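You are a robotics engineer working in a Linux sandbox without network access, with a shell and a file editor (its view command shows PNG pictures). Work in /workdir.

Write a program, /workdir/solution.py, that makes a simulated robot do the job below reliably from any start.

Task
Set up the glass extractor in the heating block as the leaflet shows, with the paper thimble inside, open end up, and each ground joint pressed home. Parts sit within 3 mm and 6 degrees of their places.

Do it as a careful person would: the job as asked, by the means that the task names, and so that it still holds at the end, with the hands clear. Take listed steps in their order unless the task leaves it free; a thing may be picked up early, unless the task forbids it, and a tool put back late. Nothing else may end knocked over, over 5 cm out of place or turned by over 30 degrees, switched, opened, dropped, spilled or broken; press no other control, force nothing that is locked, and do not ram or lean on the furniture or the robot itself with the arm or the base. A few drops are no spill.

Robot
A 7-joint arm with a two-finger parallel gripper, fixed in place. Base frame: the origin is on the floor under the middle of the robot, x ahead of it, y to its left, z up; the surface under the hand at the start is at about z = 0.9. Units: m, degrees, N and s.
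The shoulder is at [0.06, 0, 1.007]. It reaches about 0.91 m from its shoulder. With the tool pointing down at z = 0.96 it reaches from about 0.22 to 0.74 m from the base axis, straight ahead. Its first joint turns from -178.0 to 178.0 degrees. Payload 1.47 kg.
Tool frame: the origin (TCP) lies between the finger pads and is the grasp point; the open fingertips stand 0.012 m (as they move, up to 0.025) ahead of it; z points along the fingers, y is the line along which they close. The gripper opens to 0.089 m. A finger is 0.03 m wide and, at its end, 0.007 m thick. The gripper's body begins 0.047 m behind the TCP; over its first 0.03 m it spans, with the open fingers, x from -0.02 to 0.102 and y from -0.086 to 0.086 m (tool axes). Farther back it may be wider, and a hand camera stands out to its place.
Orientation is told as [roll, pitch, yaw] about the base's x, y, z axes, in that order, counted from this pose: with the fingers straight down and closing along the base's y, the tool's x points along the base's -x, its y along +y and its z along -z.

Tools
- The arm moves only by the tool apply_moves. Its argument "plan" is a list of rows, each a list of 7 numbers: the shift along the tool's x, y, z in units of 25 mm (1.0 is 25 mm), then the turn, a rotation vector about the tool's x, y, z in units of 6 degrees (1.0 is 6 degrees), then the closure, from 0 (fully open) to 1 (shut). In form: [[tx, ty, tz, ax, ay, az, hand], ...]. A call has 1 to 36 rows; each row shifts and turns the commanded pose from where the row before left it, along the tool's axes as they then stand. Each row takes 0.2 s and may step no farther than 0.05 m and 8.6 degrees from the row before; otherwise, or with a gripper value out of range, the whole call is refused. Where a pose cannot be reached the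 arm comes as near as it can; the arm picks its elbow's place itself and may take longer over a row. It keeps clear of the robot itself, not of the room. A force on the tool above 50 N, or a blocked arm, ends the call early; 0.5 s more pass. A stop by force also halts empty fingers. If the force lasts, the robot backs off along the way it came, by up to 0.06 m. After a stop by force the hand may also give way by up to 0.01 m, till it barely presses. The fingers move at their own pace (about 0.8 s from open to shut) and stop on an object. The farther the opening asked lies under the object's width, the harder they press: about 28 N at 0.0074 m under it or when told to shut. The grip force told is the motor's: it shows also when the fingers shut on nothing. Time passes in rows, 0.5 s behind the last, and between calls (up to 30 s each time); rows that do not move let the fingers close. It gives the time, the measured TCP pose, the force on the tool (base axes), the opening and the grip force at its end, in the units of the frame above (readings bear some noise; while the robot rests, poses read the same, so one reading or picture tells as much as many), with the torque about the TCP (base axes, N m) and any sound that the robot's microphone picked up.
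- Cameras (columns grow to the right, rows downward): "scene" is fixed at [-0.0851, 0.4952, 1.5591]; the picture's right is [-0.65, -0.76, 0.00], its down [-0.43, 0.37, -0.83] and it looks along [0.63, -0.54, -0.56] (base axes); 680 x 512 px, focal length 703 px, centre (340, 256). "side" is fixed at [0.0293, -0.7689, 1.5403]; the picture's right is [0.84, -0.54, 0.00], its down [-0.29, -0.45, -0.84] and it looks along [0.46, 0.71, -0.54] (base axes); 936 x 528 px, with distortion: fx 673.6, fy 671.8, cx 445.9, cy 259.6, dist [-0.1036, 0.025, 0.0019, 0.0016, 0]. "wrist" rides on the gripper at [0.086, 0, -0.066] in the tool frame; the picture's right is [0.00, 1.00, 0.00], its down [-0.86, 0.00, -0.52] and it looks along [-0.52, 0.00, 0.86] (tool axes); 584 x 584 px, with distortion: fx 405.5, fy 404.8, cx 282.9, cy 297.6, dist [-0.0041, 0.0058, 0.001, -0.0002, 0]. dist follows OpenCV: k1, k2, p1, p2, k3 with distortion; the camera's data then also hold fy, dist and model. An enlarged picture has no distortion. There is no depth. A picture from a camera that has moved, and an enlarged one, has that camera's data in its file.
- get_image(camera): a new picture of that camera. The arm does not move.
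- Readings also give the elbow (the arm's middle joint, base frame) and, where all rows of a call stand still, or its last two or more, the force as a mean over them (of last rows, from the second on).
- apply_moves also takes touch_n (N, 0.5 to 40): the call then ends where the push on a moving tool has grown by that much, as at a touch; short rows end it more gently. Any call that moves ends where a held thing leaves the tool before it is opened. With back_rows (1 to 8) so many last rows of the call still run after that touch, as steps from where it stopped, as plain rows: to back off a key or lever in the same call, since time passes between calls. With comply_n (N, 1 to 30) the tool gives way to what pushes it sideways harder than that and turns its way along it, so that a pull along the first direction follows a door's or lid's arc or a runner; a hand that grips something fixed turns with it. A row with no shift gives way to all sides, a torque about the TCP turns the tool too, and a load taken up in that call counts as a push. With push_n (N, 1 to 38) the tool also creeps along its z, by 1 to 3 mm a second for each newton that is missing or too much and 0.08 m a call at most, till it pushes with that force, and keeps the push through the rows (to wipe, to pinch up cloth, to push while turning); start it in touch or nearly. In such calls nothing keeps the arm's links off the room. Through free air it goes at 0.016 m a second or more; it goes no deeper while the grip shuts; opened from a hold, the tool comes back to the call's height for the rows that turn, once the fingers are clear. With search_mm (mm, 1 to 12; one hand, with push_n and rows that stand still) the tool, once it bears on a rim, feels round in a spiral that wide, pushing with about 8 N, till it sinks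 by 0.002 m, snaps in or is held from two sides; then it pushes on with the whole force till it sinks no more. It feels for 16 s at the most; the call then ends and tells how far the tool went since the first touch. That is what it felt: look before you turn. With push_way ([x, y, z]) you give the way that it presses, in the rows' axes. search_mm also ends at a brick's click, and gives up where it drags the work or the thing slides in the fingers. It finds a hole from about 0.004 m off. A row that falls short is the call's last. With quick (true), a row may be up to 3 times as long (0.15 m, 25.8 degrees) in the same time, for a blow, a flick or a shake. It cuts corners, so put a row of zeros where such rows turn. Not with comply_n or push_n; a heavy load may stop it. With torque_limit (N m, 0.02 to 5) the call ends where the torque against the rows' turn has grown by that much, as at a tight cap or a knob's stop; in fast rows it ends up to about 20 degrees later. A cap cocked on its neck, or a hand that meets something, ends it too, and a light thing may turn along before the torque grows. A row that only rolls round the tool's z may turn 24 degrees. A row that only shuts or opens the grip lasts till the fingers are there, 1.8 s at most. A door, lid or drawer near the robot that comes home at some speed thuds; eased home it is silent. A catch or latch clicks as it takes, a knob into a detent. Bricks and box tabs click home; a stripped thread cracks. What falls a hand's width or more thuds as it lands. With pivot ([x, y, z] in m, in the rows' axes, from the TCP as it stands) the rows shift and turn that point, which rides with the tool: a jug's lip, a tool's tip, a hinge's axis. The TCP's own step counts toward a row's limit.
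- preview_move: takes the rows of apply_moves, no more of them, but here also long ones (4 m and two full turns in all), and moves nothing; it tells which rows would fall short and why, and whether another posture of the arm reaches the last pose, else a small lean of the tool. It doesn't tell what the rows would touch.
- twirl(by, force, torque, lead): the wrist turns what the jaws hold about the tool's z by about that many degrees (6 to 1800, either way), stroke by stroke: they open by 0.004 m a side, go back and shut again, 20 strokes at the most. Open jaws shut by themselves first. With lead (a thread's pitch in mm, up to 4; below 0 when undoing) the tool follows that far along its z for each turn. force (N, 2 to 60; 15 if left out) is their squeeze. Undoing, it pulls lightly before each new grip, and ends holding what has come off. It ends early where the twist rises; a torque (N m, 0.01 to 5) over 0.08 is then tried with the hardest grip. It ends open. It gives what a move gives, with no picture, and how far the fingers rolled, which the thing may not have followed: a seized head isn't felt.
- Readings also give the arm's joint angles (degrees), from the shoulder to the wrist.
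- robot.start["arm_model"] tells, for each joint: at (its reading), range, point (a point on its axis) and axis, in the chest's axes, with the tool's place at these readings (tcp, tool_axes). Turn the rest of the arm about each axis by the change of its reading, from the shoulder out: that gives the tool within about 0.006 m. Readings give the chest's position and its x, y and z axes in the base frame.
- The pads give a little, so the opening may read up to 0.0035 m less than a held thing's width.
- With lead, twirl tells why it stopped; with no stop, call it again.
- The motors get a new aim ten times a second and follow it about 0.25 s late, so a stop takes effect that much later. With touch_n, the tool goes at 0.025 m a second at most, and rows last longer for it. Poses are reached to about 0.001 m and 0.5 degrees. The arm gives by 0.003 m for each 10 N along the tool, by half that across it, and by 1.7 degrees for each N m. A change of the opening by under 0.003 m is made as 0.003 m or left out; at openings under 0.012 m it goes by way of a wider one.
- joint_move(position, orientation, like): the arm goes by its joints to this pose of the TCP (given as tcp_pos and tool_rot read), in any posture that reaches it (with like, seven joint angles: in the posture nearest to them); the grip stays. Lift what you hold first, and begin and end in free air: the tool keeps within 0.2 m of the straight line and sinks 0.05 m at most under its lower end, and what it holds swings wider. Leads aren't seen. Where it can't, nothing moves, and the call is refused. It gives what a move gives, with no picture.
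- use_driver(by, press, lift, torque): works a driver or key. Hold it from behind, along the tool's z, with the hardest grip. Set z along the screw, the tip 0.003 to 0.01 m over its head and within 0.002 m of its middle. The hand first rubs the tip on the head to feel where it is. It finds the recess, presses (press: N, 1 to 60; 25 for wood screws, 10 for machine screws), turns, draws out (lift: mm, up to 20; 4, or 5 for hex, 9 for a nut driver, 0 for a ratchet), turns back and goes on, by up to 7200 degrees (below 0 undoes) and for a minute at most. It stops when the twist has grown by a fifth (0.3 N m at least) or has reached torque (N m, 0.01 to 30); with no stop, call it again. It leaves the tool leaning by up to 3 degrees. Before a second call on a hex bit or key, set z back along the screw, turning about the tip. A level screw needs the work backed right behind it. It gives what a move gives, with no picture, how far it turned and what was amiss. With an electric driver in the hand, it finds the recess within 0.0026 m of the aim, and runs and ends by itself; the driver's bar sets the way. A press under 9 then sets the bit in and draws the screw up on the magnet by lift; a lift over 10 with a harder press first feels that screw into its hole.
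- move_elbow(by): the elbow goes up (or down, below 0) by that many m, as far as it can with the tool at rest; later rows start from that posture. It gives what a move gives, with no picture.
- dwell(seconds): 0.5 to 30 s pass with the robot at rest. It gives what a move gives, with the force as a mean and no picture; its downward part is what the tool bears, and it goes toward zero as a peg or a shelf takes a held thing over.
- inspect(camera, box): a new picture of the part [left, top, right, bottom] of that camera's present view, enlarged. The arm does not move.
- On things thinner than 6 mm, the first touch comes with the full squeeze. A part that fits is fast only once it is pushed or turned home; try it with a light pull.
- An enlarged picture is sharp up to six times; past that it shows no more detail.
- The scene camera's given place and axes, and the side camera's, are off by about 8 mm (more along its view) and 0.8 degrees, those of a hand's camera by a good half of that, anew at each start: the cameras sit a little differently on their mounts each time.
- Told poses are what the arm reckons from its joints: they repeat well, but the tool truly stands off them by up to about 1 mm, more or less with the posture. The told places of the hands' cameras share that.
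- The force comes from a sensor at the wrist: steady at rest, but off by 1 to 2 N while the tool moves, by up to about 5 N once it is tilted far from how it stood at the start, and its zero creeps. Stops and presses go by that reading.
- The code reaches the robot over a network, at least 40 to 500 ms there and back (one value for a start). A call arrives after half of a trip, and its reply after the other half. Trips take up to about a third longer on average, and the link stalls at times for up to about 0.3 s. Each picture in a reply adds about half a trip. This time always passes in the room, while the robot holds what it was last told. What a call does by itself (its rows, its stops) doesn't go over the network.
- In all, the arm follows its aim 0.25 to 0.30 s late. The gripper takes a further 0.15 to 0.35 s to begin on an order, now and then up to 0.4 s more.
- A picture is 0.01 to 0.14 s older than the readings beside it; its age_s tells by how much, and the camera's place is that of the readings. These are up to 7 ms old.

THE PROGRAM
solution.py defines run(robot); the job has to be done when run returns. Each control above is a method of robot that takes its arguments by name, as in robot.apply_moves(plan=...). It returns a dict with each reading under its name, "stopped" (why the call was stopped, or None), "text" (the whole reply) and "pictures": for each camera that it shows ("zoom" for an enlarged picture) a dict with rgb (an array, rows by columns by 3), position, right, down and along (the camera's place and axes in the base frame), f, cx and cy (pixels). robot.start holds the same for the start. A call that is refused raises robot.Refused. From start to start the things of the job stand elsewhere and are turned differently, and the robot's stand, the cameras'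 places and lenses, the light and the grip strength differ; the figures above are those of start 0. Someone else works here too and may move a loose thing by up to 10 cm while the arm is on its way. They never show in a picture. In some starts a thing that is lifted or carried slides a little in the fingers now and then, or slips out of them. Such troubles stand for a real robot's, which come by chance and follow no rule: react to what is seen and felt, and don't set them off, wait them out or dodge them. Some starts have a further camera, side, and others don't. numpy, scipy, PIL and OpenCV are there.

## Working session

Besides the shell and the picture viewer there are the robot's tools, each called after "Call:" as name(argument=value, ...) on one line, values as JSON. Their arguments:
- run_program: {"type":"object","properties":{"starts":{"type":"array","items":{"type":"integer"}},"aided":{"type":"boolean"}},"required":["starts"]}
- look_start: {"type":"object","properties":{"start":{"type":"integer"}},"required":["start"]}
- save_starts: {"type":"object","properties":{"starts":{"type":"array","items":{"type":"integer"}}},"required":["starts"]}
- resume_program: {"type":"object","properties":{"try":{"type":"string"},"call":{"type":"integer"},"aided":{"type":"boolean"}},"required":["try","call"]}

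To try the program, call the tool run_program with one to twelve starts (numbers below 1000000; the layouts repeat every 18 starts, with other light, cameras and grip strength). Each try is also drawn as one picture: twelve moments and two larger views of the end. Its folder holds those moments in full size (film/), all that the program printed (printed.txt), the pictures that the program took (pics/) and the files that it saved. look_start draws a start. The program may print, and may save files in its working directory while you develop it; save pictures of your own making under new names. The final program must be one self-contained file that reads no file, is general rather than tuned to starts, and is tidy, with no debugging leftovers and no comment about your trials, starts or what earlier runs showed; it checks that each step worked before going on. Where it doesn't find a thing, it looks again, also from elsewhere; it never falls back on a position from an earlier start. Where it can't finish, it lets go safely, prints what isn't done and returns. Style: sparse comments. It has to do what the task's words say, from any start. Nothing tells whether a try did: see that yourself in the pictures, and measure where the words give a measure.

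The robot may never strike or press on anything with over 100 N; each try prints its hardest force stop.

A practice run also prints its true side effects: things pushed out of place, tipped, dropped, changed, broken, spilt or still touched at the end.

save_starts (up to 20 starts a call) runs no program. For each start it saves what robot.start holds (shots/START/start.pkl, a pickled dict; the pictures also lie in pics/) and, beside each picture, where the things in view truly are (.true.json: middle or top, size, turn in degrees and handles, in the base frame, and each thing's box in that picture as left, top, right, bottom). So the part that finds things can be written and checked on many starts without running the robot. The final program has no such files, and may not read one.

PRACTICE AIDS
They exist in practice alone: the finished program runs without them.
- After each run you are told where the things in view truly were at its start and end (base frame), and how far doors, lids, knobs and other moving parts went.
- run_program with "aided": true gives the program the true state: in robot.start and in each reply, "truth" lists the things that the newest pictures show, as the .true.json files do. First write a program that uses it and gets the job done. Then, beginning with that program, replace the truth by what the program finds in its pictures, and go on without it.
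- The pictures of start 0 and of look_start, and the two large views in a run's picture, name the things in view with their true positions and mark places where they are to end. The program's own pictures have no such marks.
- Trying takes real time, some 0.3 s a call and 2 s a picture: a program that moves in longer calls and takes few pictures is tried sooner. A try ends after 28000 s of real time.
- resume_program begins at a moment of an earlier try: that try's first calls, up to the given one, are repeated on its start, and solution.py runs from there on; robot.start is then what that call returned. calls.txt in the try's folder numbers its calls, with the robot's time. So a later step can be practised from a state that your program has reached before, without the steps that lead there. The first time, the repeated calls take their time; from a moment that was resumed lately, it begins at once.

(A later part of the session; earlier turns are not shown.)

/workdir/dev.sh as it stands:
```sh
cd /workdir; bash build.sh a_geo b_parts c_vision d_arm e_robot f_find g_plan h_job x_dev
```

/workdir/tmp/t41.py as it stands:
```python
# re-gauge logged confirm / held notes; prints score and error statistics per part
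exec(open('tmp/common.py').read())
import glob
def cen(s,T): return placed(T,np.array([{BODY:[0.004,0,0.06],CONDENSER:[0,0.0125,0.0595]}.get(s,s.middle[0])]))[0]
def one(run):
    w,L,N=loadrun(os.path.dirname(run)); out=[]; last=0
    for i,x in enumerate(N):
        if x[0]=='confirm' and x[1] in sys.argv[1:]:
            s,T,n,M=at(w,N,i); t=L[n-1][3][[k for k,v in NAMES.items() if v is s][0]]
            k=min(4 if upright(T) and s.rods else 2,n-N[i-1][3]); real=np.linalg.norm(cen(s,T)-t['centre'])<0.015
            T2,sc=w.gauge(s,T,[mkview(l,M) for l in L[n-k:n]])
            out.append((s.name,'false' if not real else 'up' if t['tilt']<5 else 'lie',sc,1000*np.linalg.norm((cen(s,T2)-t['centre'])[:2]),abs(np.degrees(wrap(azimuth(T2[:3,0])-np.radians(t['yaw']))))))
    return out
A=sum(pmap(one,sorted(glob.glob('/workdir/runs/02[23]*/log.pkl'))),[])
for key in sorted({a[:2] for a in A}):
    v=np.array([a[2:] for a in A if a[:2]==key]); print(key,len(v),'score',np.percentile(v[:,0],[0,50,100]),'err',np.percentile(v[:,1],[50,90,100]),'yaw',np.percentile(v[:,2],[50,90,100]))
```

```bash
cd /workdir && cat src/h_job.py src/x_dev.py; cat sm.py lg.sh
```

```text
class Job(Planner):
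    def __init__(self, robot):
        super().__init__(robot)
        self.surveyed, self.done = False, 0

    def lift(self, by, **options):
        return self.slide(shifted(self.tool, UP * by), **options)

    def centred(self, T):
        """A part's pose in the tool frame once the jaws have shut on it."""
        in_hand = np.linalg.inv(self.tool) @ T
        in_hand = frame(in_hand[:3, 3], in_hand[:3, 2] * [1, 0, 1], in_hand[:3, 0])
        in_hand[1, 3] = 0
        return in_hand

    def seen(self, shape, views):
        return climb(shape, self.bench.poses[shape][None], views, np.array([2, 1.4, 1]) * MM)[1][0]

    def grasp(self, move):
        part, T = move.part, self.bench.poses[move.part]
        self.set_opening(move.opening)
        if not self.travel(shifted(T @ move.grip, UP * 0.05), move.over_part):
            raise Trouble(f'there is no way to the {part.name}')
        score = self.seen(part, [self.picture_of(middle(part, T), part.span + 0.015)])
        self.note('hover', part, T, score)
        if score < 0.1:
            raise Trouble(f'the {part.name} is no longer in its place')
        self.slide(shifted(T @ move.grip, UP * 0.04))
        if not self.slide(T @ move.grip, touch_n=8):
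            self.lift(0.05)
            raise Trouble(f'the fingers met something at the {part.name}')
        width = self.set_opening(move.width - 0.004 if part is THIMBLE else 0)
        if not -0.0045 < width - move.width < 0.003 or self.reading['grip_force'] < 4:
            self.set_opening(move.opening)
            self.lift(0.05)
            raise Trouble(f'the fingers missed the {part.name}')
        self.held, self.in_hand, self.held_width = part, self.centred(T), width
        self.ends = [T, move.goal]
        self.vacated.append(middle(part, T))
        del self.bench.poses[part]

    def views_of_held(self):
        centre = middle(self.held, self.tool @ self.in_hand)
        return [self.picture_of(centre, self.held.span + 0.025),
                *(self.picture_from(camera, centre, self.held.span + 0.03) for camera in self.fixed)]

    def gauge_held(self, views, doubtful=False):
        """Measures how the part lies in the fingers, and tells how far its foot has moved there."""
        part, T, tool = self.held, self.tool @ self.in_hand, self.tool
        axis, jaws, lever = T[:3, 2], tool[:3, 1], middle(part, T) - tool[:3, 3]
        across = np.cross(jaws, axis)
        ways = np.vstack([freedom([axis * MM, across * 0.5 * MM]),
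                          *(np.r_[np.cross(turn, lever), turn] for turn in (jaws * 0.02, across * 0.004))])
        amounts = RANDOM.normal(size=(5000, 4)) * RANDOM.uniform(0, 1, (5000, 1)) * [10, 10, 18, 5]
        guesses = twisted(T, amounts @ ways, middle(part, T))
        scores = support(part, guesses, views, 1.5 * MM) - 0.003 * np.linalg.norm(amounts, axis=1)
        guesses, scores = climb(part, best_apart(part, guesses, scores, 12, 2 * MM)[0], views,
                                np.array([1.4, 1, 0.7, 0.5]) * MM, ways=ways)
        same, other = (fit([(part, pose, ways)], views, (1, 0.7, 0.5, 0.5)) for pose in (T, guesses[scores.argmax()]))
        # The fingers hide much of a short part, so it takes more to give up the old pose there.
        trust = (0.04 if doubtful else 0.12) * (BODY.length / part.length) ** 2
        found = (other if other.scores[0] > max(same.scores[0] + trust, 0.33) else same).poses[0]
        self.note('held', part, found, same.scores[0], other.scores[0], local(T, same.poses[0][:3, 3]) * 1000, local(T, other.poses[0][:3, 3]) * 1000, np.degrees(turn_between(T, found)))
        self.in_hand = np.linalg.inv(tool) @ found
        return np.linalg.norm(found[:3, 3] - T[:3, 3])

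    def aim(self, goal, doubtful):
        """Brings the held part, wherever it now lies in the fingers, to this pose."""
        part = self.held
        for _ in range(3):
            tool = goal @ np.linalg.inv(self.in_hand)
            room = self.bench.room(np.array([tool, shifted(tool, -UP * 0.02)]), hand(self.held_width)).min()
            if room < -0.001 or not self.slide(tool):
                raise Trouble(f'the {part.name} has slid too far in the fingers')
            views = self.views_of_held()
            if self.gauge_held(views, doubtful) < 0.002:
                break
            doubtful = True
        if part is THIMBLE and goal[2, 3] > self.bench.level + 0.12:
            for view in views:
                view.cover_only([placed(goal, part.skin)])
            self.note('base', BODY, self.bench.poses[BODY], self.seen(BODY, views))
            if self.seen(BODY, views) < 0.22:
                raise Trouble(f'the {BODY.name} is no longer under the thimble')

    def lower(self, goal, depth, rise, aloft=False):
        """Lets the held part down into its place, feeling round for the opening if it lands on the rim."""
        offsets = np.vstack([np.zeros((2, 3)), 0.002 * heading(circle(5)), 0.0042 * heading(circle(9))])
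        for count, offset in enumerate(offsets if depth else offsets[:1]):
            if count in (0, 1, 7):
                self.aim(shifted(goal, UP * rise), doubtful=count > 0)
            tool = shifted(goal, offset) @ np.linalg.inv(self.in_hand)
            self.slide(shifted(tool, UP * (depth + 0.012)))
            self.slide(shifted(tool, -UP * 0.008 * (not aloft)), step=0.004, touch_n=4)
            proud = self.tool[2, 3] - tool[2, 3]
            self.note('lower', self.held, self.tool @ self.in_hand, proud * 1000, offset * 1000)
            if not (aloft or self.reading['stopped']):
                break
            if proud < (0.4 * depth if depth else 0.02):
                return
            self.lift(0.008)
        self.slide(shifted(goal, UP * rise) @ np.linalg.inv(self.in_hand))
        raise Trouble(f'the {self.held.name} does not go into its place')

    def push(self, force, rows=4):
        return self.rows(np.zeros((rows, 6)), push_n=force, push_way=(-self.tool[2, :3]).tolist())['text']

    def press_home(self):
        """Presses on the held part until every joint below it has been heard to snap in."""
        top = self.tool[2, 3]
        for force in (22, 30, 34, 38):
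            if self.snaps < JOINTS[self.held] and self.tool[2, 3] > top - 0.02:
                self.push(force)
        self.push(2)

    def release(self, opening, rise):
        part, self.held = self.held, None
        self.bench.poses[part] = self.tool @ self.in_hand
        self.set_opening(opening)
        self.lift(rise)

    def carry(self, move):
        self.note('move', move.part, move.goal, move)
        self.grasp(move)
        self.lift(0.05, step=0.012)
        if not upright(self.ends[0]):
            self.gauge_held(self.views_of_held())
        if not self.travel(shifted(move.goal @ move.grip, UP * move.rise), move.over_goal):
            raise Trouble(f'there is no way to carry the {move.part.name}')
        self.lower(move.goal, move.depth, move.rise, aloft=move.final and move.part is THIMBLE)
        # The condenser cannot be turned by itself once it is fast, so it is pressed only after a look at its turn.
        if move.final and move.part in (BODY, TUBE):
            self.press_home()
        self.release(move.opening, move.rise)
        self.bench.poses[move.part] = self.seat(move.part) if move.final else move.goal

    def set_down(self):
        """Puts the held part wherever it is safe."""
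        part, grip, width = self.held, np.linalg.inv(self.in_hand), np.full(999, self.held_width)
        choices = [self.beds(part, side * grip[:3, 1]) for side in (1, -1)]
        for places in choices + [self.stands(part)] if part in HOLES else [self.stands(part)] + choices:
            costs, postures = self.handling(places.goals @ grip, width[:len(places.goals)], 0.004, places.rise, part)
            for k in np.argsort(costs + places.costs)[:4]:
                if np.isfinite(costs[k]) and self.travel(shifted(places.goals[k] @ grip, UP * places.rise), postures[k]):
                    self.lower(places.goals[k], places.depth, places.rise)
                    return self.release(self.held_width + 0.008, places.rise)
        raise Trouble(f'there is no place to put the {part.name}')

    def let_go(self):
        """Frees the hand after something went wrong."""
        for _ in range(2):
            with suppress(Trouble):
                if self.held:
                    self.set_down()
        if self.held:
            self.held, part = None, self.held
            self.lift(self.bench.level - placed(self.tool @ self.in_hand, part.skin)[:, 2].min(), touch_n=4)
            self.bench.poses[part] = self.tool @ self.in_hand
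            self.set_opening(self.held_width + 0.012)
        if self.bench.room(self.tool[None], hand(OPEN))[0] < 0.04:
            self.lift(0.06, touch_n=10)

    def seated(self, part):
        T, seat = self.bench.poses[part], self.seat(part)
        return upright(T) and np.linalg.norm(T[:3, 3] - seat[:3, 3]) < (0.008 if part is THIMBLE else 0.004)

    def skew(self, part):
        return wrap(azimuth(self.bench.poses[part][:3, 0]) - azimuth(self.bench.poses[BLOCK][:3, 0])) * bool(part.rods)

    def flaw(self, part):
        if abs(self.skew(part)) > np.radians(4):
            return f'the {part.name} is turned by {np.degrees(self.skew(part)):.0f} degrees'
        if self.snaps < JOINTS.get(part, 0):
            return f'the joint of the {part.name} was not heard to go home'
        return None

    def settle(self, part):
        """Turns a seated part right and presses it home; parts that are fast to each other share the error."""
        turning = [part, BODY] if part is CONDENSER and self.snaps >= JOINTS[part] else [part]
        twist = np.r_[0, 0, 0, -UP * np.mean([self.skew(each) for each in turning])]
        goals = {each: twisted(self.bench.poses[each], twist, self.bench.poses[each][:3, 3]) for each in turning}
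        move = self.plan(part, Places(goals[part][None], np.zeros(1), 0.0, 0.05))
        if move:
            self.note('move', part, move.goal, move)
            self.grasp(move)
            self.slide(shifted(move.goal @ move.grip, UP * MM), step=0.0003)
            self.press_home()
            self.release(move.opening, move.rise)
            self.bench.poses.update(goals)

    def install(self, part):
        settled = 0
        for _ in range(10):
            self.locate(part)
            if not self.seated(part):
                move = self.next_move(part)
                if not move:
                    raise Trouble(f'the {part.name} cannot be gripped where it is')
                self.carry(move)
            elif self.flaw(part) and settled < 3:
                settled += 1
                self.settle(part)
            else:
                return
        raise Trouble(f'the {part.name} does not get to its place')

    def take_stock(self):
        """Looks at how much of the stack still stands."""
        self.locate(BLOCK)
        for part in PARTS[:self.done]:
            self.bench.poses[part] = self.seat(part)
        self.locate(HOLDER)
        for part in PARTS[:self.done][::-1]:
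            if part is not THIMBLE:
                self.locate(part)
                if self.seated(part):
                    break
                self.done = PARTS.index(part)

    def work(self):
        if self.surveyed:
            self.let_go()
            self.take_stock()
        else:
            self.survey()
            self.surveyed = True
        for part in PARTS[self.done:]:
            self.install(part)
            self.done += 1

    def finish(self):
        """Takes the hand away and tells what is not done."""
        with suppress(Trouble, self.robot.Refused):
            self.let_go()
            self.park()
        flaws = [self.flaw(part) for part in PARTS[:self.done] if {BLOCK, part} <= set(self.bench.poses)]
        return [flaw for flaw in flaws if flaw] + [f'the {part.name} is not in its place' for part in PARTS[self.done:]]


def run(robot):
    job = Job(robot)
    for _ in range(8):
        try:
            job.work()
            break
        except (Trouble, robot.Refused) as trouble:
            print(f'Setback: {trouble}.')
            job.note('trouble', BLOCK, np.eye(4), str(trouble))
    undone = job.finish()
    print(f'Not done: {"; ".join(undone)}.' if undone else 'The extractor is set up.')
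import pickle, traceback
NAMES={'heating block':BLOCK,'extraction flask':FLASK,'paper thimble':THIMBLE,'extractor body':BODY,'coil condenser':CONDENSER,'drying tube':TUBE,'glassware holder':HOLDER,'leaflet':LEAFLET}
LOG=open('log.txt','w')
def log(*a):
    print(*[np.round(x,1) if isinstance(x,np.ndarray) else '%.2f'%x if isinstance(x,float) else x for x in a],file=LOG,flush=True)
class Spy:
    def __init__(s,r): s.r=r; s.start=r.start; s.Refused=r.Refused; s.truth={}; s.pics=[]; s.notes=[]; s.n=0
    def __getattr__(s,n):
        def f(**k):
            s.n+=1
            try: out=getattr(s.r,n)(**k)
            except s.Refused as e: log('   REFUSED',n,str(e)[:150],s.w.reading['joint angles'],np.round(k.get('like',0)),s.w.reading['tcp_pos'],np.round(k.get('position',0),3).tolist()); raise
            for t in out.get('truth',[]) or []: s.truth[t['name']]=t
            ex=[l[:130] for l in out['text'].split('\n') if l.split(':')[0] not in ('time_s','tcp_pos','tool_rot','ft_force','torque','grip_width','grip_force','joint angles','elbow','chest position','chest axes','mean force') and not l.startswith('joints allow')]
            if n=='apply_moves':
                opts={a:b for a,b in k.items() if a in('touch_n','push_n')}
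                still=not np.any(np.array(k['plan'])[:,:6])
                if [e for e in ex if 'as much as' not in e] or (ex and k.get('touch_n',0)>5) or k.get('push_n',0)>5 or (still and not opts and out['grip_force']>2): log('   #%d'%s.n,*['%s=%s'%o for o in opts.items()],'z',out['tcp_pos'][2].__format__('.4f'),'F',out['ft_force'],'M',out['torque'],'w','%.4f'%out['grip_width'],out['grip_force'],*['TOUCH' if 'as much as' in e else e for e in ex])
            if n=='joint_move':
                d=np.abs(np.array(out['joint angles'])-k['like']).max()
                if d>25 or out['stopped'] or 'heard' in out['text']: log('   #%d jm like off'%s.n,round(d),np.round(k['like']),out['joint angles'],out['stopped'],*ex)
            if n=='inspect':
                p=dict(out['pictures']['zoom']); p['rgb']=cv2.imencode('.jpg',p['rgb'],[1,95])[1]
                s.pics.append((k['camera'],s.w.reading,p,dict(s.truth)))
            return out
        return f
def note(w,tag,shape,T,*more):
    spy=w.robot; t=next((spy.truth[k] for k,v in NAMES.items() if v is shape and k in spy.truth),None); txt=''
    if t and tag not in('move','lower','trouble'):
        c=placed(T,np.array([{BODY:[0.004,0,0.06],CONDENSER:[0,0.0125,0.0595],LEAFLET:[0,0,0.133]}.get(shape,shape.middle[0])]))[0]
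        txt='e%s'%np.round((c-t['centre'])*1000,1)
        if shape in(BODY,CONDENSER,BLOCK,HOLDER): txt+=' dyaw %.1f'%np.degrees(wrap(azimuth(T[:3,0])-np.radians(t['yaw'])))
        txt+=' tilt %.1f/%.0f'%(np.degrees(np.arccos(np.clip(T[2,2],-1,1))),t['tilt'])
    if tag=='move':
        m=more[0]; more=['a%d%s s%d w%.0f c%.1f%s'%(round(np.degrees(np.arccos(-m.grip[2,2]))),'^' if m.grip[2,0]>0 else 'v',m.grip[2,3]*1000,m.width*1000,m.cost,'' if m.opening-m.width>0.01 else ' tight'),'to',str(T[:3,3].round(3))]
    spy.notes.append((tag,shape.name,T,len(spy.pics),w.wrist.error,w.wrist.table_colour,{s.name:p for s,p in w.bench.poses.items()},w.in_hand))
    log('%d t%.0f p%d'%(len(spy.notes)-1,w.reading['time_s'],len(spy.pics)),tag,shape.name.split()[-1],txt,*more)
Worker.note=note
_picture=Camera.picture
def picture(c,at,half,hidden):
    v=_picture(c,at,half,hidden); c.robot.pics[-1]+=((c.error,c.table_colour,hidden,v.doubt),); return v
Camera.picture=picture
_run=run; _init=Job.__init__
def init(w,spy): _init(w,spy); spy.w=w
Job.__init__=init
def run(robot):
    spy=Spy(robot)
    try: _run(spy)
    except Exception as e: log(traceback.format_exc()[-900:]); print('EXC',repr(e))
    finally: import resource; log('peak MB %d cpu %d'%(resource.getrusage(0).ru_maxrss/1024,time.process_time())); pickle.dump((robot.start,spy.pics,spy.notes),open('log.pkl','wb'))
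import sys,glob,re
for d in sorted(glob.glob('/workdir/runs/%s*'%sys.argv[1]),key=lambda d:int(d.split('start')[1])):
    out=[]
    for l in open(d+'/log.txt'):
        l=re.sub(r' +',' ',l.rstrip()).replace('[ ','[').replace(' ]',']').replace(' tilt 0.0/0','')
        f=l.split()
        if len(f)<5: continue
        tag,name=f[3],f[4]; e=re.search(r'e\[(.*?)\]',l); e=[float(x) for x in e[1].split()] if e else [0]; big=max(map(abs,e))
        dy=re.search(r'dyaw (\S+)',l); dy=float(dy[1]) if dy else 0; lie=re.search(r'tilt (\S+)/',l); lie=lie and float(lie[1])>20
        short=f[0]+' '+' '.join(f[3:])
        if l.startswith(' #'):
            if re.search('heard: (?!snap)|left the|like off|stopped|above|touch_n=8',l): out.append(l[:220])
        elif tag=='survey':
            if big>26 or name=='holder' and abs(dy)>5: out.append(short)
        elif tag=='confirm':
            if big>(5 if lie or name=='thimble' else 2.5) or not lie and abs(dy)>2.5 or float(f[-1])<0.3: out.append(short)
        elif tag=='hover':
            if float(f[-1])<0.25: out.append(short)
        elif tag=='held':
            if big>3.2: out.append(short)
        elif tag=='base':
            if float(f[-1])<0.35: out.append(short)
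        elif tag=='lower':
            if abs(float(f[5]))>2.5: out.append(short.split(' [')[0])
        elif tag=='align':
            sc=[float(x) for x in re.search(r'(scene|side) (\S+) (\S+)',l).groups()[1:]]
            if min(sc)<0.45: out.append(short)
        elif tag=='move':
            if name in('body','condenser') and '0.914' in l or 'tight' in l or re.search(r'0\.9[0-4]\d* *\]',l) and name!='flask': out.append(f[0]+' mv '+name[:4]+' '+l.split(name)[1].split(' to')[0].strip())
        elif tag=='calibrated':
            if big>2 or abs(dy)>1.5: out.append(short)
        elif tag=='candidate': out.append(f[0]+' cand %.0f %s'%(big,f[-1]))
        else: out.append(short[:200] if l[0].isdigit() else l[:200])
    print('==',d.split('/')[-1],' | '.join(out)[:int(sys.argv[2]) if len(sys.argv)>2 else 1300])
# usage: lg.sh RUNPREFIX REGEX
for d in $(ls -d /workdir/runs/$1* ); do echo "== $(basename $d)"; grep -E "$2" $d/log.txt | sed 's/  */ /g; s/\[ /[/g; s/ \]/]/g; s/ tilt 0.0\/0//'; done
```

```bash
cd /workdir && sed -i 's/trust = (0.04 if doubtful else 0.12)/trust = (0.06 if doubtful else 0.12)/' src/h_job.py && bash dev.sh && python3 -c "import ast;ast.parse(open('solution.py').read())" && wc -l solution.py && (time timeout 500 python3 tmp/t41.py 'extractor body' condenser flask 2>&1 | tail -40); du -sh runs tmp data shots
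```

```text
1570 solution.py
('condenser', 'lie') 21 score [0.6  0.78 0.91] err [0.78 1.42 1.99] yaw [  0.99   5.28 179.18]
('condenser', 'up') 23 score [0.64 0.81 0.94] err [0.61 0.82 1.52] yaw [0.22 0.69 0.93]
('extractor body', 'lie') 23 score [0.3  0.46 0.54] err [0.7  1.06 1.5 ] yaw [0.34 0.77 3.47]
('extractor body', 'up') 18 score [0.49 0.59 0.74] err [0.89 1.47 1.64] yaw [0.46 0.98 1.36]
('flask', 'false') 3 score [0.01 0.05 0.13] err [64.84 68.95 69.98] yaw [ 57.83  98.76 109.  ]
('flask', 'up') 22 score [0.46 0.5  0.53] err [0.73 1.05 1.25] yaw [108.34 166.6  178.73]
1.6G	runs
107M	tmp
644M	data
92M	shots
real	2m8.210s
user	3m40.217s
sys	0m15.655s
```

Call:
run_program(starts=[11,12,15,16,6,18], aided=true)

```text
start 11: the program ran to its end; ended at 587 s after 347 calls; force stops 0; side effects: none; picture: runs/024_start11/film.png
truly, at the start (base frame, m): heating block middle [0.47, 0.01, 0.923], turned -107.0 degrees; extraction flask middle [0.597, 0.24, 0.942], turned 119.0 degrees; paper thimble middle [0.582, -0.051, 0.93], turned -88.0 degrees; extractor body middle [0.481, 0.213, 0.918], turned 118.0 degrees; coil condenser middle [0.617, 0.029, 0.915], turned -61.0 degrees; drying tube middle [0.542, -0.31, 0.948], turned -97.0 degrees; glassware holder middle [0.552, -0.231, 0.918], turned -97.0 degrees
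truly, at the end (base frame, m): heating block middle [0.47, 0.01, 0.923], turned -107.0 degrees; extraction flask middle [0.47, 0.011, 0.956], turned 86.0 degrees; paper thimble middle [0.47, 0.013, 1.041], turned -90.0 degrees; extractor body middle [0.469, 0.008, 1.037], turned -107.0 degrees; coil condenser middle [0.482, 0.008, 1.135], turned -107.0 degrees; drying tube middle [0.47, 0.011, 1.207], turned -67.0 degrees
The extractor is set up.

start 12: the program ran to its end; ended at 527 s after 340 calls; force stops 0; side effects: none; picture: runs/024_start12/film.png
truly, at the start (base frame, m): heating block middle [0.538, 0.044, 0.923], turned -129.0 degrees; extraction flask middle [0.612, 0.22, 0.942], turned -130.0 degrees; paper thimble middle [0.489, 0.353, 0.93], turned -126.0 degrees; extractor body middle [0.594, -0.3, 0.918], turned 139.0 degrees; coil condenser middle [0.46, -0.175, 0.915], turned 40.0 degrees; drying tube middle [0.514, -0.32, 0.948], turned -105.0 degrees; glassware holder middle [0.534, -0.243, 0.918], turned -105.0 degrees
truly, at the end (base frame, m): heating block middle [0.538, 0.044, 0.923], turned -129.0 degrees; extraction flask middle [0.537, 0.044, 0.956], turned -145.0 degrees; paper thimble middle [0.539, 0.043, 1.041], turned -169.0 degrees; extractor body middle [0.535, 0.041, 1.037], turned -128.0 degrees; coil condenser middle [0.547, 0.036, 1.135], turned -129.0 degrees; drying tube middle [0.537, 0.044, 1.207], turned -68.0 degrees
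truly, parts that move: jet pump knob turns from 0 (shut) to 180 (open) degrees: 0 at the start, 0 to 0 on the way, 0 at the end
The extractor is set up.

start 15: the program ran to its end; ended at 811 s after 552 calls; force stops 0; side effects: none; picture: runs/024_start15/film.png
truly, at the start (base frame, m): heating block middle [0.515, 0.009, 0.923], turned 72.0 degrees; extraction flask middle [0.534, 0.189, 0.942], turned 147.0 degrees; paper thimble middle [0.663, 0.21, 0.93], turned -98.0 degrees; extractor body middle [0.672, -0.136, 0.918], turned -142.0 degrees; coil condenser middle [0.699, -0.015, 0.919], turned 147.0 degrees; drying tube middle [0.603, -0.346, 0.948], turned -91.0 degrees
truly, at the end (base frame, m): heating block middle [0.515, 0.009, 0.923], turned 72.0 degrees; extraction flask middle [0.515, 0.009, 0.956], turned 137.0 degrees; paper thimble middle [0.515, 0.008, 1.041], turned -109.0 degrees; extractor body middle [0.516, 0.012, 1.037], turned 71.0 degrees; coil condenser middle [0.503, 0.013, 1.135], turned 71.0 degrees; drying tube middle [0.515, 0.009, 1.207], turned -61.0 degrees
Setback: the extractor body slipped out of the fingers.
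Setback: the extractor body slipped out of the fingers.
Setback: the condenser slipped out of the fingers.
The extractor is set up.

start 16: the program ran to its end; ended at 872 s after 489 calls; force stops 0; side effects: none; picture: runs/024_start16/film.png
truly, at the start (base frame, m): heating block middle [0.571, 0.134, 0.923], turned 169.0 degrees; extraction flask middle [0.542, 0.268, 0.942], turned -25.0 degrees; paper thimble middle [0.412, 0.108, 0.93], turned 155.0 degrees; extractor body middle [0.438, -0.008, 0.918], turned -74.0 degrees; coil condenser middle [0.654, -0.165, 0.915], turned -13.0 degrees; drying tube middle [0.55, -0.21, 0.948], turned -90.0 degrees; glassware holder middle [0.55, -0.13, 0.918], turned -90.0 degrees
truly, at the end (base frame, m): heating block middle [0.571, 0.134, 0.923], turned 169.0 degrees; extraction flask middle [0.571, 0.134, 0.956], turned -42.0 degrees; paper thimble middle [0.574, 0.134, 1.041], turned 175.0 degrees; extractor body middle [0.568, 0.135, 1.037], turned 169.0 degrees; coil condenser middle [0.569, 0.122, 1.135], turned 169.0 degrees; drying tube middle [0.571, 0.134, 1.207], turned -45.0 degrees
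Setback: the condenser slipped out of the fingers.
Setback: the condenser slipped out of the fingers.
Setback: the condenser slipped out of the fingers.
The extractor is set up.

start 6: the program ran to its end; ended at 731 s after 450 calls; force stops 0; side effects: none; picture: runs/024_start6/film.png
truly, at the start (base frame, m): heating block middle [0.497, 0.102, 0.923], turned 101.0 degrees; extraction flask middle [0.429, 0.259, 0.942], turned -133.0 degrees; paper thimble middle [0.369, 0.138, 0.93], turned 6.0 degrees; extractor body middle [0.397, -0.286, 0.918], turned 133.0 degrees; coil condenser middle [0.307, -0.262, 0.923], turned -5.0 degrees; drying tube middle [0.371, -0.211, 0.948], turned -82.0 degrees; leaflet middle [0.725, 0.237, 1.033], turned -95.0 degrees
truly, at the end (base frame, m): heating block middle [0.497, 0.102, 0.923], turned 101.0 degrees; extraction flask middle [0.497, 0.102, 0.956], turned -149.0 degrees; paper thimble middle [0.497, 0.101, 1.041], turned -19.0 degrees; extractor body middle [0.497, 0.106, 1.037], turned 101.0 degrees; coil condenser middle [0.485, 0.1, 1.135], turned 102.0 degrees; drying tube middle [0.497, 0.102, 1.207], turned -36.0 degrees; glassware holder middle [0.361, -0.132, 0.918], turned -81.0 degrees
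truly, parts that move: jet pump knob turns from 0 (shut) to 180 (open) degrees: 0 at the start, 0 to 0 on the way, 0 at the end; bench tap knob turns from 0 (shut) to 180 (open) degrees: 0 at the start, 0 to 0 on the way, 0 at the end
The extractor is set up.

start 18: the program ran to its end; ended at 638 s after 415 calls; force stops 0; side effects: none; picture: runs/024_start18/film.png
truly, at the start (base frame, m): heating block middle [0.53, -0.064, 0.923], turned -91.0 degrees; extraction flask middle [0.454, 0.128, 0.942], turned 47.0 degrees; paper thimble middle [0.341, 0.145, 0.93], turned -100.0 degrees; extractor body middle [0.625, -0.334, 0.918], turned 114.0 degrees; coil condenser middle [0.404, -0.078, 0.915], turned 15.0 degrees; drying tube middle [0.52, -0.376, 0.948], turned -101.0 degrees; leaflet middle [0.733, 0.06, 1.033], turned -90.0 degrees; glassware holder middle [0.536, -0.297, 0.918], turned -101.0 degrees
truly, at the end (base frame, m): heating block middle [0.53, -0.064, 0.923], turned -91.0 degrees; extraction flask middle [0.53, -0.064, 0.956], turned 12.0 degrees; paper thimble middle [0.53, -0.064, 1.041], turned -125.0 degrees; extractor body middle [0.53, -0.067, 1.037], turned -91.0 degrees; coil condenser middle [0.542, -0.064, 1.135], turned -89.0 degrees; drying tube middle [0.53, -0.064, 1.207], turned -71.0 degrees
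truly, parts that move: jet pump knob turns from 0 (shut) to 180 (open) degrees: 0 at the start, 0 to 0 on the way, 0 at the end
The extractor is set up.
```

```bash
cd /workdir && python3 sm.py 024 2200; grep -h peak runs/024*/log.txt
```

```text
== 024_start6 7 survey body e[21.9 929.9 4.4] dyaw -43.5 tilt 89.2/89 0.38 | 10 confirm body e[24.2 941. -3.3] dyaw -47.2 tilt 89.2/89 0.03 | 11 cand 36 0.38 | 12 confirm body e[0.1 0.1 -1.] dyaw -179.3 tilt 89.4/89 0.22 | 13 cand 932 0.38 | 14 confirm body e[40.1 941.8 -3.3] dyaw 173.4 tilt 98.1/89 0.08 | 15 cand 287 0.38 | 16 confirm body e[25.9 -291.9 -2.2] dyaw 117.6 tilt 95.5/89 0.19 | 17 cand 829 0.35 | 18 confirm body e[142.9 837.7 4.8] dyaw 132.5 tilt 93.9/89 0.11 | 19 cand 930 0.38 | 20 confirm body e[23.3 937.6 -5.6] dyaw 148.5 tilt 87.7/89 0.13 | 21 cand 34 0.38 | 22 confirm body e[-65.6 37.6 46.6] dyaw -7.0 tilt 146.5/89 0.22 | 23 cand 287 0.36 | 24 confirm body e[39.4 -298.5 3.9] dyaw 80.6 tilt 98.2/89 0.07 | 25 cand 831 0.34 | 26 confirm body e[39.4 835.5 -2.6] dyaw -68.9 tilt 98.9/89 0.18 | 27 cand 6 0.53 | 41 mv body a105v s0 w23 c7.4 tight | 47 mv body a75v s117 w41 c2.6 | 66 mv cond a90^ s118 w22 c6.3 | peak MB 314 cpu 163
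== 024_start11  #38 jm like off 30 [25. -1. 0. 108. 5. 74. -96.] [-5.2, -1.2, 30.2, 107.4, 5.8, 74.2, -96.6] None |  #40 jm like off 30 [25. -1. 0. 108. 5. 74. -96.] [-5.2, -1.1, 30.2, 107.4, 5.8, 74.2, -96.5] None |  #41 jm like off 30 [25. -0. 0. 106. 4. 77. -126.] [-4.4, 0.0, 29.7, 105.8, 4.3, 77.1, -125.8] None |  #43 jm like off 30 [25. -0. 0. 106. 4. 77. -126.] [-4.4, 0.0, 29.7, 105.8, 4.3, 77.1, -125.7] None | 16 confirm flask e[1.9 -77.8 -15.9] tilt 94.8/0 0.05 | 17 cand 1 0.49 | 25 mv body a75^ s117 w41 c2.7 | 44 mv cond a75^ s64 w38 c3.6 | peak MB 292 cpu 111
== 024_start12 23 mv body a75^ s117 w41 c2.8 | 42 mv cond a60^ s68 w38 c3.2 | 44 held condenser e[0.7 -1.5 -3.4] dyaw 0.9 tilt 90.2/90 0.41 0.49 [0.2 -0.2 -0.8] [-7.9 3.5 -0.4] [-0.1 -0.1 0.] |  #280 jm like off 80 [4. -31. -1. 153. -6. -32. 4.] [84.6, -49.6, -41.1, 144.9, 51.1, -56.3, -75.8] None | 54 hover condenser e[1. 0.8 -1.] dyaw 0.4 0.20 | peak MB 286 cpu 107
== 024_start15 3 survey tube e[-364.5 515.4 -20.9] 0.47 | 13 confirm tube e[-398.7 494.3 -36.7] tilt 90.1/0 0.18 | 14 cand 516 0.46 | 15 confirm tube e[-371.7 544.3 -36.2] tilt 91.1/0 0.04 | 16 cand 541 0.46 | 17 confirm tube e[-415.7 517.3 -35.5] tilt 91.9/0 0.06 | 18 cand 2 0.38 | 22 confirm flask e[15. 12.5 -15.8] tilt 97.1/0 0.06 | 23 cand 1 0.44 | 31 mv body a75^ s117 w41 c5.6 tight |  REFUSED joint_move it found no way there; nothing moved [-16.0, -1.7, 8.6, 123.0, 25.1, 5.9, -83.7] [-5. -4. 2. 142. 40. -39. -26.] [0.6691, -0.0999, 1.0972] [0.587, -0.171, 1.101] |  #211 z 1.0847 F [0.1, 0.3, 0.2] M [-0.03, -0.02, 0.0] w 0.0000 16.00 stopped in row 5: the held thing left the tool; the commanded pose is now the measured one | 40 trouble block the extractor body slipped out of the fingers |  #256 z 1.0847 F [-0.1, -0.3, 0.4] M [0.04, -0.04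, -0.01] w 0.0225 1.00 stopped in row 5: the held thing left the tool; the commanded pose is now the measured one | 47 trouble block the extractor body slipped out of the fingers | 65 mv cond a90v s58 w38 c4.0 | 71 mv cond a60v s68 w38 c4.5 |  #387 z 0.9922 F [-0.9, -0.6, -0.1] M [0.07, -0.15, 0.01] w 0.0273 0.20 stopped in row 5: the held thing left the tool; the commanded pose is now the measured one | 73 trouble block the condenser slipped out of the fingers | 78 mv cond a60v s68 w38 c4.9 | peak MB 305 cpu 157
== 024_start16 23 mv body a75v s117 w41 c3.2 | 24 hover body e[1.1 0.5 -0.2] dyaw 0.9 tilt 90.8/89 0.23 | 38 base body e[0.2 0.1 0.5] dyaw -0.8 0.16 | 42 mv cond a60^ s68 w38 c4.3 |  #207 z 0.9913 F [-1.2, -0.1, 0.7] M [0.06, -0.16, 0.07] w 0.0265 1.10 stopped in row 5: the held thing left the tool; the commanded pose is now the measured one | 44 trouble block the condenser slipped out of the fingers |  #208 touch_n=10 z 0.9918 F [-1.4, 0.0, 0.6] M [0.04, -0.19, 0.08] w 0.0000 22.20 stopped in row 1: the held thing left the tool; the commanded pose is now the measured one | 47 confirm body e[-0.2 0.3 0.5] dyaw -3.8 0.49 | 50 mv cond a75^ s123 w22 c6.4 |  #255 z 0.9862 F [-0.3, 0.0, -0.2] M [0.0, -0.04, -0.03] w 0.0000 23.10 stopped in row 5: the held thing left the tool; the commanded pose is now the measured one | 52 trouble block the condenser slipped out of the fingers | 55 confirm body e[-0.4 0.3 0.5] dyaw -3.6 0.49 | 57 mv cond a75^ s123 w22 c8.0 tight |  #297 z 0.9852 F [-0.5, -0.1, 0.0] M [0.02, -0.07, -0.03] w 0.0000 20.80 stopped in row 5: the held thing left the tool; the commanded pose is now the measured one | 59 trouble block the condenser slipped out of the fingers | 63 confirm condenser e[-10.3 -21.5 19.1] dyaw 47.9 tilt 88.6/90 0.08 | 64 cand 11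 0.80 | 66 mv cond a60^ s68 w38 c3.9 | peak MB 274 cpu 143
== 024_start18 3 survey tube e[-261.9 551.7 -20.5] 0.44 | 13 confirm tube e[-304.9 558.6 -34.6] tilt 88.1/0 0.21 | 14 cand 554 0.50 | 15 confirm tube e[-291.9 567.1 -35.4] tilt 91.0/0 0.06 | 16 cand 536 0.33 | 17 confirm tube e[-330.1 551.1 -35.3] tilt 89.2/0 0.24 | 18 cand 531 0.54 | 19 confirm tube e[-318.3 534.5 -20.8] 0.21 | 20 cand 544 0.53 | 21 confirm tube e[-317.7 549.1 -20.8] 0.19 | 22 cand 540 0.46 | 23 confirm tube e[-314.3 551.3 -37.8] tilt 90.7/0 0.18 | 24 cand 555 0.44 | 25 confirm tube e[-309.6 560.1 -34.4] tilt 88.6/0 0.21 | 26 cand 2 0.55 | 37 mv body a90^ s112 w41 c3.9 | 59 mv cond a60^ s68 w38 c4.0 | peak MB 306 cpu 129
peak MB 292 cpu 111
peak MB 286 cpu 107
peak MB 305 cpu 157
peak MB 274 cpu 143
peak MB 306 cpu 129
peak MB 314 cpu 163
```

```bash
cd /workdir && cat tmp/v.py; cat tmp/t41.py; sed -n 1,200p runs/024_start16/log.txt | sed 's/  */ /g' | cut -c1-200 | sed -n 28,70p
```

```text
exec(open('tmp/common.py').read())
w,L,N=loadrun(sys.argv[1]); ims=[]
for a in sys.argv[2:]:
    i,_,k=a.partition(':'); s,T,n,M=at(w,N,int(i))
    for l in L[n-int(k or 1):n]: ims.append(draw(mkview(l,M),[(s,T)]))
mont(ims,min(len(ims),4),'tmp/a.png',min(1,2.7/min(len(ims),4)))
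# re-gauge logged confirm / held notes; prints score and error statistics per part
exec(open('tmp/common.py').read())
import glob
def cen(s,T): return placed(T,np.array([{BODY:[0.004,0,0.06],CONDENSER:[0,0.0125,0.0595]}.get(s,s.middle[0])]))[0]
def one(run):
    w,L,N=loadrun(os.path.dirname(run)); out=[]; last=0
    for i,x in enumerate(N):
        if x[0]=='confirm' and x[1] in sys.argv[1:]:
            s,T,n,M=at(w,N,i); t=L[n-1][3][[k for k,v in NAMES.items() if v is s][0]]
            k=min(4 if upright(T) and s.rods else 2,n-N[i-1][3]); real=np.linalg.norm(cen(s,T)-t['centre'])<0.015
            T2,sc=w.gauge(s,T,[mkview(l,M) for l in L[n-k:n]])
            out.append((s.name,'false' if not real else 'up' if t['tilt']<5 else 'lie',sc,1000*np.linalg.norm((cen(s,T2)-t['centre'])[:2]),abs(np.degrees(wrap(azimuth(T2[:3,0])-np.radians(t['yaw']))))))
    return out
A=sum(pmap(one,sorted(glob.glob('/workdir/runs/02[23]*/log.pkl'))),[])
for key in sorted({a[:2] for a in A}):
    v=np.array([a[2:] for a in A if a[:2]==key]); print(key,len(v),'score',np.percentile(v[:,0],[0,50,100]),'err',np.percentile(v[:,1],[50,90,100]),'yaw',np.percentile(v[:,2],[50,90,100]))
25 t206 p50 held body e[ 0. -0.2 0.5] dyaw 0.4 tilt 90.2/89 0.37 0.40 [ 0.4 -0.7 0.3] [ 1.1 -2.1 -0.6] [-0.5 -0.3 0. ]
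26 t216 p53 held body e[ 0.8 0.6 -0.1] dyaw 3.0 tilt 1.0/2 0.42 0.50 [ 0.7 -1.1 0.2] [-0.2 -2.3 1.4] [-0.6 -0.3 0. ]
27 t223 p53 lower body -0.22 [0. 0. 0.]
28 t244 p57 confirm body e[0.8 0.4 0.5] dyaw 0.1 tilt 0.0/0 0.74
29 t244 p57 move body a0v s120 w41 c1.4 to [0.572 0.134 0.977]
30 t255 p58 hover body e[0.8 0.4 0.5] dyaw 0.1 tilt 0.0/0 0.57
 #139 z 1.0347 F [0.1, -0.2, -0.1] M [0.05, 0.02, -0.02] w 0.0391 27.50
31 t268 p61 held body e[ 0.1 0.8 -0.2] dyaw -0.5 tilt 0.6/1 0.62 0.61 [-0.2 0.8 -0.2] [-0.3 1. -0.7] [0.3 0.1 0. ]
32 t275 p61 lower body 1.26 [0. 0. 0.]
 #150 push_n=22 z 1.0978 F [-5.0, -1.0, 19.7] M [-0.18, 0.52, -0.02] w 0.0391 28.00 heard: snap
33 t299 p65 confirm body e[0.2 0.1 0.5] dyaw -0.8 tilt 0.0/0 0.70
34 t308 p67 confirm thimble e[0.6 0.5 0.5] tilt 0.0/0 0.76
35 t308 p67 move thimble a60^ s73 w27 c3.5 to [0.572 0.134 1.056]
36 t323 p68 hover thimble e[0.6 0.5 0.5] tilt 0.0/0 0.49
 #178 z 0.9743 F [-1.7, 0.4, 1.5] M [0.14, -0.2, 0.19] w 0.0265 18.00
37 t336 p71 held thimble e[ 0.2 -0.2 -0.6] tilt 0.2/0 0.56 0.55 [-0.1 -0.1 -0.3] [-1.1 -0.7 -0.9] [0. 0. 0.]
38 t336 p71 base body e[0.2 0.1 0.5] dyaw -0.8 tilt 0.0/0 0.16
39 t342 p71 lower thimble 0.28 [0. 0. 0.]
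40 t350 p72 confirm thimble e[0.5 0.8 0.5] tilt 0.0/0 0.54
41 t362 p74 confirm condenser e[ 1.6 -0.1 1.7] dyaw -1.0 tilt 89.8/90 0.70
42 t362 p74 move condenser a60^ s68 w38 c4.3 to [ 0.551 -0.129 0.914]
43 t369 p75 hover condenser e[ 1.6 -0.1 1.7] dyaw -1.0 tilt 89.8/90 0.71
 #206 z 0.9408 F [-1.4, 0.1, 1.0] M [0.06, -0.18, 0.08] w 0.0373 27.60
 #207 z 0.9913 F [-1.2, -0.1, 0.7] M [0.06, -0.16, 0.07] w 0.0265 1.10 stopped in row 5: the held thing left the tool; the commanded pose is now the measured one
44 t378 p75 trouble block the condenser slipped out of the fingers
 #208 touch_n=10 z 0.9918 F [-1.4, 0.0, 0.6] M [0.04, -0.19, 0.08] w 0.0000 22.20 stopped in row 1: the held thing left the tool; the commanded pose is now the measured one
45 t394 p77 confirm block e[0.6 0.5 0.5] dyaw 0.5 tilt 0.0/0 0.57
46 t403 p79 confirm holder e[1. 0.6 0.5] dyaw 0.0 tilt 0.0/0 1.12
47 t424 p83 confirm body e[-0.2 0.3 0.5] dyaw -3.8 tilt 0.0/0 0.49
48 t436 p85 confirm condenser e[1.5 0.4 0.2] dyaw 0.3 tilt 90.1/90 0.71
49 t446 p87 confirm condenser e[1.3 0.1 0.7] dyaw 0.3 tilt 89.4/90 0.62
50 t446 p87 move condenser a75^ s123 w22 c6.4 to [ 0.551 -0.129 0.914]
51 t453 p88 hover condenser e[1.3 0.1 0.7] dyaw 0.3 tilt 89.4/90 0.84
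 #254 z 0.9365 F [-0.1, -0.2, 0.6] M [0.04, -0.02, -0.03] w 0.0212 27.80
 #255 z 0.9862 F [-0.3, 0.0, -0.2] M [0.0, -0.04, -0.03] w 0.0000 23.10 stopped in row 5: the held thing left the tool; the commanded pose is now the measured one
52 t461 p88 trouble block the condenser slipped out of the fingers
53 t476 p90 confirm block e[0.4 0.7 0.5] dyaw 0.0 tilt 0.0/0 0.57
54 t487 p92 confirm holder e[1. 0.5 0.5] dyaw 0.0 tilt 0.0/0 1.13
55 t506 p96 confirm body e[-0.4 0.3 0.5] dyaw -3.6 tilt 0.0/0 0.49
56 t520 p98 confirm condenser e[ 1.7 -0.3 0.6] dyaw 0.2 tilt 90.0/90 0.61
57 t520 p98 move condenser a75^ s123 w22 c8.0 tight to [ 0.551 -0.129 0.914]
58 t532 p99 hover condenser e[ 1.7 -0.3 0.6] dyaw 0.2 tilt 90.0/90 0.82
 #296 z 0.9364 F [-0.8, -0.2, 0.5] M [0.04, -0.04, -0.06] w 0.0212 28.20
```

```bash
cd /workdir && python3 tmp/v.py 024_start6 12:2 16:2 22:2 28:2; sed 's/  */ /g' runs/024_start6/log.txt | cut -c1-160 | sed -n 1,34p
```

```text
0 t14 p16 survey block e[-4.6 1.9 0. ] dyaw -168.6 tilt 0.0/0 0.67
1 t14 p16 survey holder e[-2. 3.8 0. ] dyaw 0.5 tilt 0.0/0 0.92
2 t14 p16 survey leaflet e[-5.5 -0. 0. ] tilt 0.0/0 1.03
3 t14 p16 survey tube e[-0.5 0.7 0.3] tilt 0.0/0 0.43
4 t14 p16 survey condenser e[7.9 2. 5.8] dyaw 20.4 tilt 89.6/93 0.44
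5 t14 p16 survey flask e[-1.5 0.8 0.3] tilt 0.0/0 0.45
6 t14 p16 survey thimble e[-0.5 0. -0.2] tilt 0.0/0 0.73
7 t14 p16 survey body e[ 21.9 929.9 4.4] dyaw -43.5 tilt 89.2/89 0.38
8 t64 p20 calibrated block e[0.4 0.3 0.1] dyaw 0.5 tilt 0.0/0 0
9 t72 p22 confirm holder e[ 0.4 -0.2 0.1] dyaw 0.0 tilt 0.0/0 1.03
10 t80 p24 confirm body e[ 24.2 941. -3.3] dyaw -47.2 tilt 89.2/89 0.03
11 t93 p40 candidate body e[-36.3 9.1 5.3] dyaw 99.6 tilt 89.9/89 0.38
12 t111 p42 confirm body e[ 0.1 0.1 -1. ] dyaw -179.3 tilt 89.4/89 0.22
13 t111 p42 candidate body e[ 24.7 932. 4.6] dyaw -42.2 tilt 88.5/89 0.38
14 t126 p44 confirm body e[ 40.1 941.8 -3.3] dyaw 173.4 tilt 98.1/89 0.08
15 t126 p44 candidate body e[ 26.4 -286.8 0.7] dyaw 134.2 tilt 92.7/89 0.38
16 t142 p46 confirm body e[ 25.9 -291.9 -2.2] dyaw 117.6 tilt 95.5/89 0.19
17 t142 p46 candidate body e[144.2 828.6 5.1] dyaw 132.4 tilt 91.3/89 0.35
18 t155 p48 confirm body e[142.9 837.7 4.8] dyaw 132.5 tilt 93.9/89 0.11
19 t155 p48 candidate body e[ 24.9 930.5 7. ] dyaw -40.9 tilt 89.1/89 0.38
20 t173 p50 confirm body e[ 23.3 937.6 -5.6] dyaw 148.5 tilt 87.7/89 0.13
21 t173 p50 candidate body e[-34.2 13.3 17.5] dyaw -78.5 tilt 100.1/89 0.38
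22 t186 p52 confirm body e[-65.6 37.6 46.6] dyaw -7.0 tilt 146.5/89 0.22
23 t186 p52 candidate body e[ 2.63e+01 -2.87e+02 -1.00e-01] dyaw 133.5 tilt 92.1/89 0.36
24 t194 p54 confirm body e[ 39.4 -298.5 3.9] dyaw 80.6 tilt 98.2/89 0.07
25 t194 p54 candidate body e[ 24.1 831.1 4.3] dyaw -43.7 tilt 89.4/89 0.34
26 t207 p56 confirm body e[ 39.4 835.5 -2.6] dyaw -68.9 tilt 98.9/89 0.18
27 t226 p76 candidate body e[ 4.6 -5.5 3.9] dyaw 179.0 tilt 89.1/89 0.53
28 t248 p78 confirm body e[ 0.8 -0.5 0.7] dyaw 0.6 tilt 89.2/89 0.34
29 t257 p80 confirm condenser e[ 0. 0.2 -0.2] dyaw 7.3 tilt 93.0/93 0.52
30 t268 p82 confirm thimble e[-0.1 -0.6 0.1] tilt 0.0/0 0.72
31 t279 p84 confirm tube e[ 0.7 -0.4 0.6] tilt 0.0/0 0.49
32 t286 p87 align block e[0.4 0.3 0.1] dyaw 0.5 tilt 0.0/0 scene 0.79 1.06 1.00 [ 2.7 3.1 21.5] [-0.2 0.4 0.4]
33 t286 p90 align block e[0.4 0.3 0.1] dyaw 0.5 tilt 0.0/0 side 0.86 1.09 1.00 [ 4. 2.1 -2.6] [ 0.1 -0.1 0.2]
```

View /workdir/tmp/a.png

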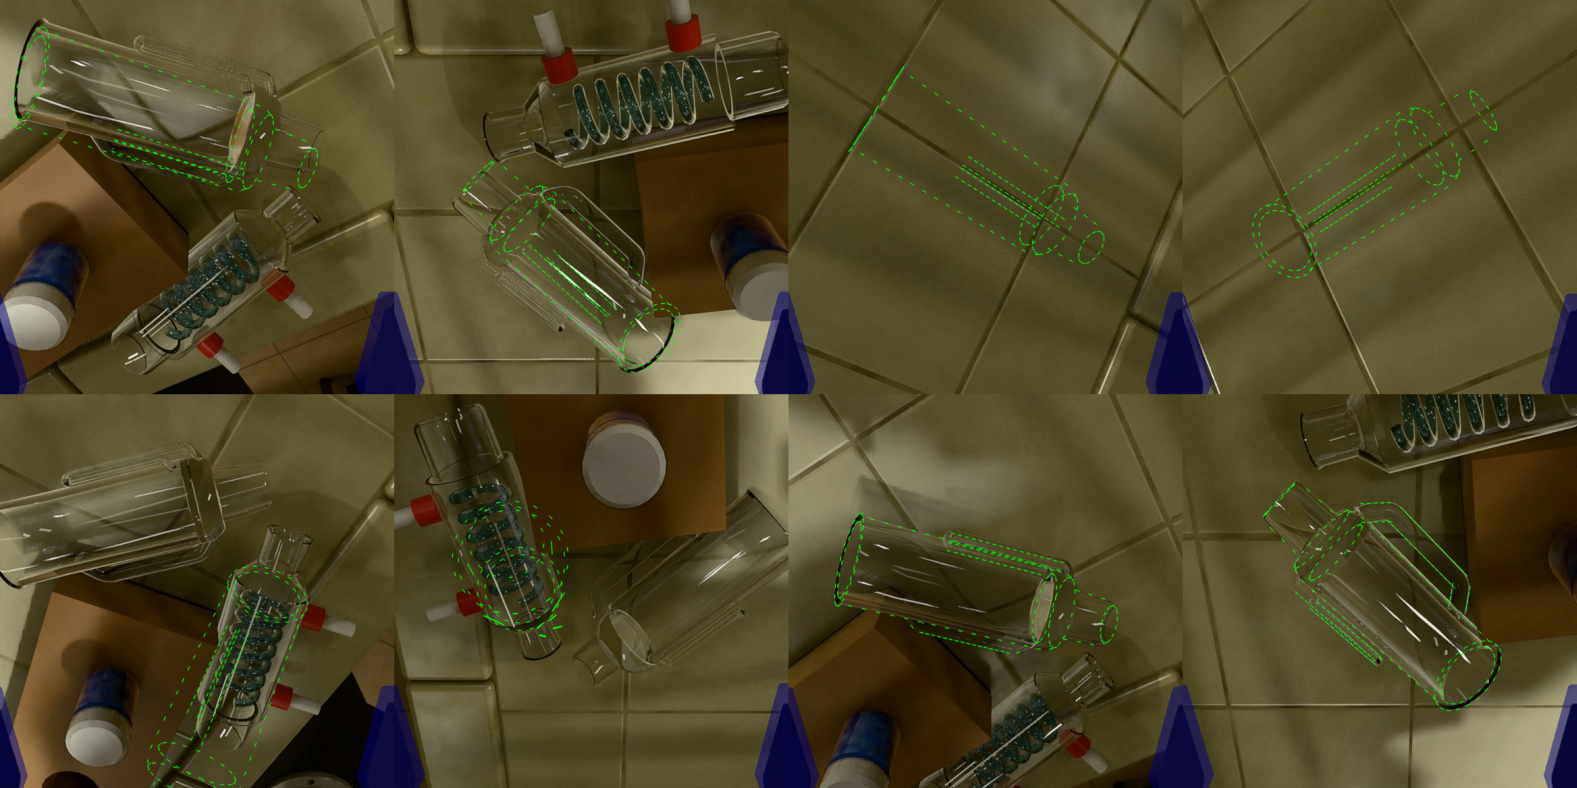

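```bash
cd /workdir && cat tmp/common.py; python3 tmp/v.py 024_start16 38:3 24:1; cp tmp/a.png tmp/b.png; python3 tmp/v.py 024_start18 13:2 17:2 27:2 19:2; python3 - <<'E'
import cv2,numpy as np
a=cv2.imread('/workdir/tmp/a.png');b=cv2.imread('/workdir/tmp/b.png')
W=1400
r=lambda x:cv2.resize(x,(W,int(x.shape[0]*W/x.shape[1])),interpolation=cv2.INTER_AREA)
cv2.imwrite('/workdir/tmp/a.png',np.vstack([r(b),r(a)]))
E
```

```text
import os; os.environ['OPENBLAS_NUM_THREADS']='1'
for f in ['a_geo','b_parts','c_vision','d_arm','e_robot','dbg']+['f_find','g_plan','h_job']: exec(open(f'/workdir/src/{f}.py').read())
exec(open('/workdir/src/x_collect.py').read().split('class Spy')[0])
cv2.setNumThreads(1)
np.set_printoptions(precision=2,suppress=True,linewidth=170)
TC=[None]
def mkview(l,M=np.eye(4),doubt=0.0004):
    if len(l)>4: return View(l[2],M if l[0]=='wrist' else l[4][0],TC[0] if l[0]=='wrist' else l[4][1],l[4][2],l[4][3])
    T=tool_pose(l[1]); w=l[1]['grip_width']
    return View(l[2],M,TC[0],[placed(T,(FINGER_OUTLINE+[0,w/2,tips_ahead(w)])*[1,side,1]) for side in (1,-1)],doubt)
def load(n):
    st,L=pickle.load(open(f'/workdir/data/{n}.pkl','rb'))
    TC[0]=np.median([View(l[2]).table_colour for l in L[:4]],0)
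    return st,L,{NAMES[k]:t for k,t in L[-1][3].items() if k in NAMES}
def pmap(f,xs):
    import multiprocessing as mp
    with mp.Pool(2) as p: return p.map(f,xs,1)
class R: pass
SH={s.name:s for s in NAMES.values()}
def loadrun(d):
    import glob
    d=sorted(glob.glob('/workdir/runs/'+d+'*'))[-1] if not d.startswith('/') and not os.path.exists('/workdir/runs/'+d) else os.path.join('/workdir/runs',d)
    st,L,N=pickle.load(open(d+'/log.pkl','rb'))
    for l in L: l[2]['rgb']=cv2.imdecode(l[2]['rgb'],1)
    TC[0]=N[-1][5]
    r=R(); r.start=st; w=Job(r); w.wrist.table_colour=TC[0]; w.note=lambda *a:None
    return w,L,N
def at(w,N,i):
    tag,name,T,np_,M,tc,P,ih=N[i]; w.bench.poses={SH[k]:v for k,v in P.items()}; w.wrist.error=M; w.in_hand=ih
    if BLOCK in w.bench.poses: w.bench.level=w.bench.poses[BLOCK][2,3]
    return SH[name],T,np_,M
def crop(v,items,c,r,size=480):
    a=v.project(c); h=r*v.scale(c); k=size/2/h
    p=dict(rgb=cv2.warpAffine(v.rgb,np.array([[k,0,size/2-k*a[0]],[0,k,size/2-k*a[1]]]),(size,size),flags=cv2.INTER_CUBIC),position=v.camera[:3,3],along=v.camera[:3,2],right=v.camera[:3,0],f=v.f*k,cx=size/2+k*(v.centre[0]-a[0])+.5,cy=size/2+k*(v.centre[1]-a[1])+.5)
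    return draw(View(p),items)
```

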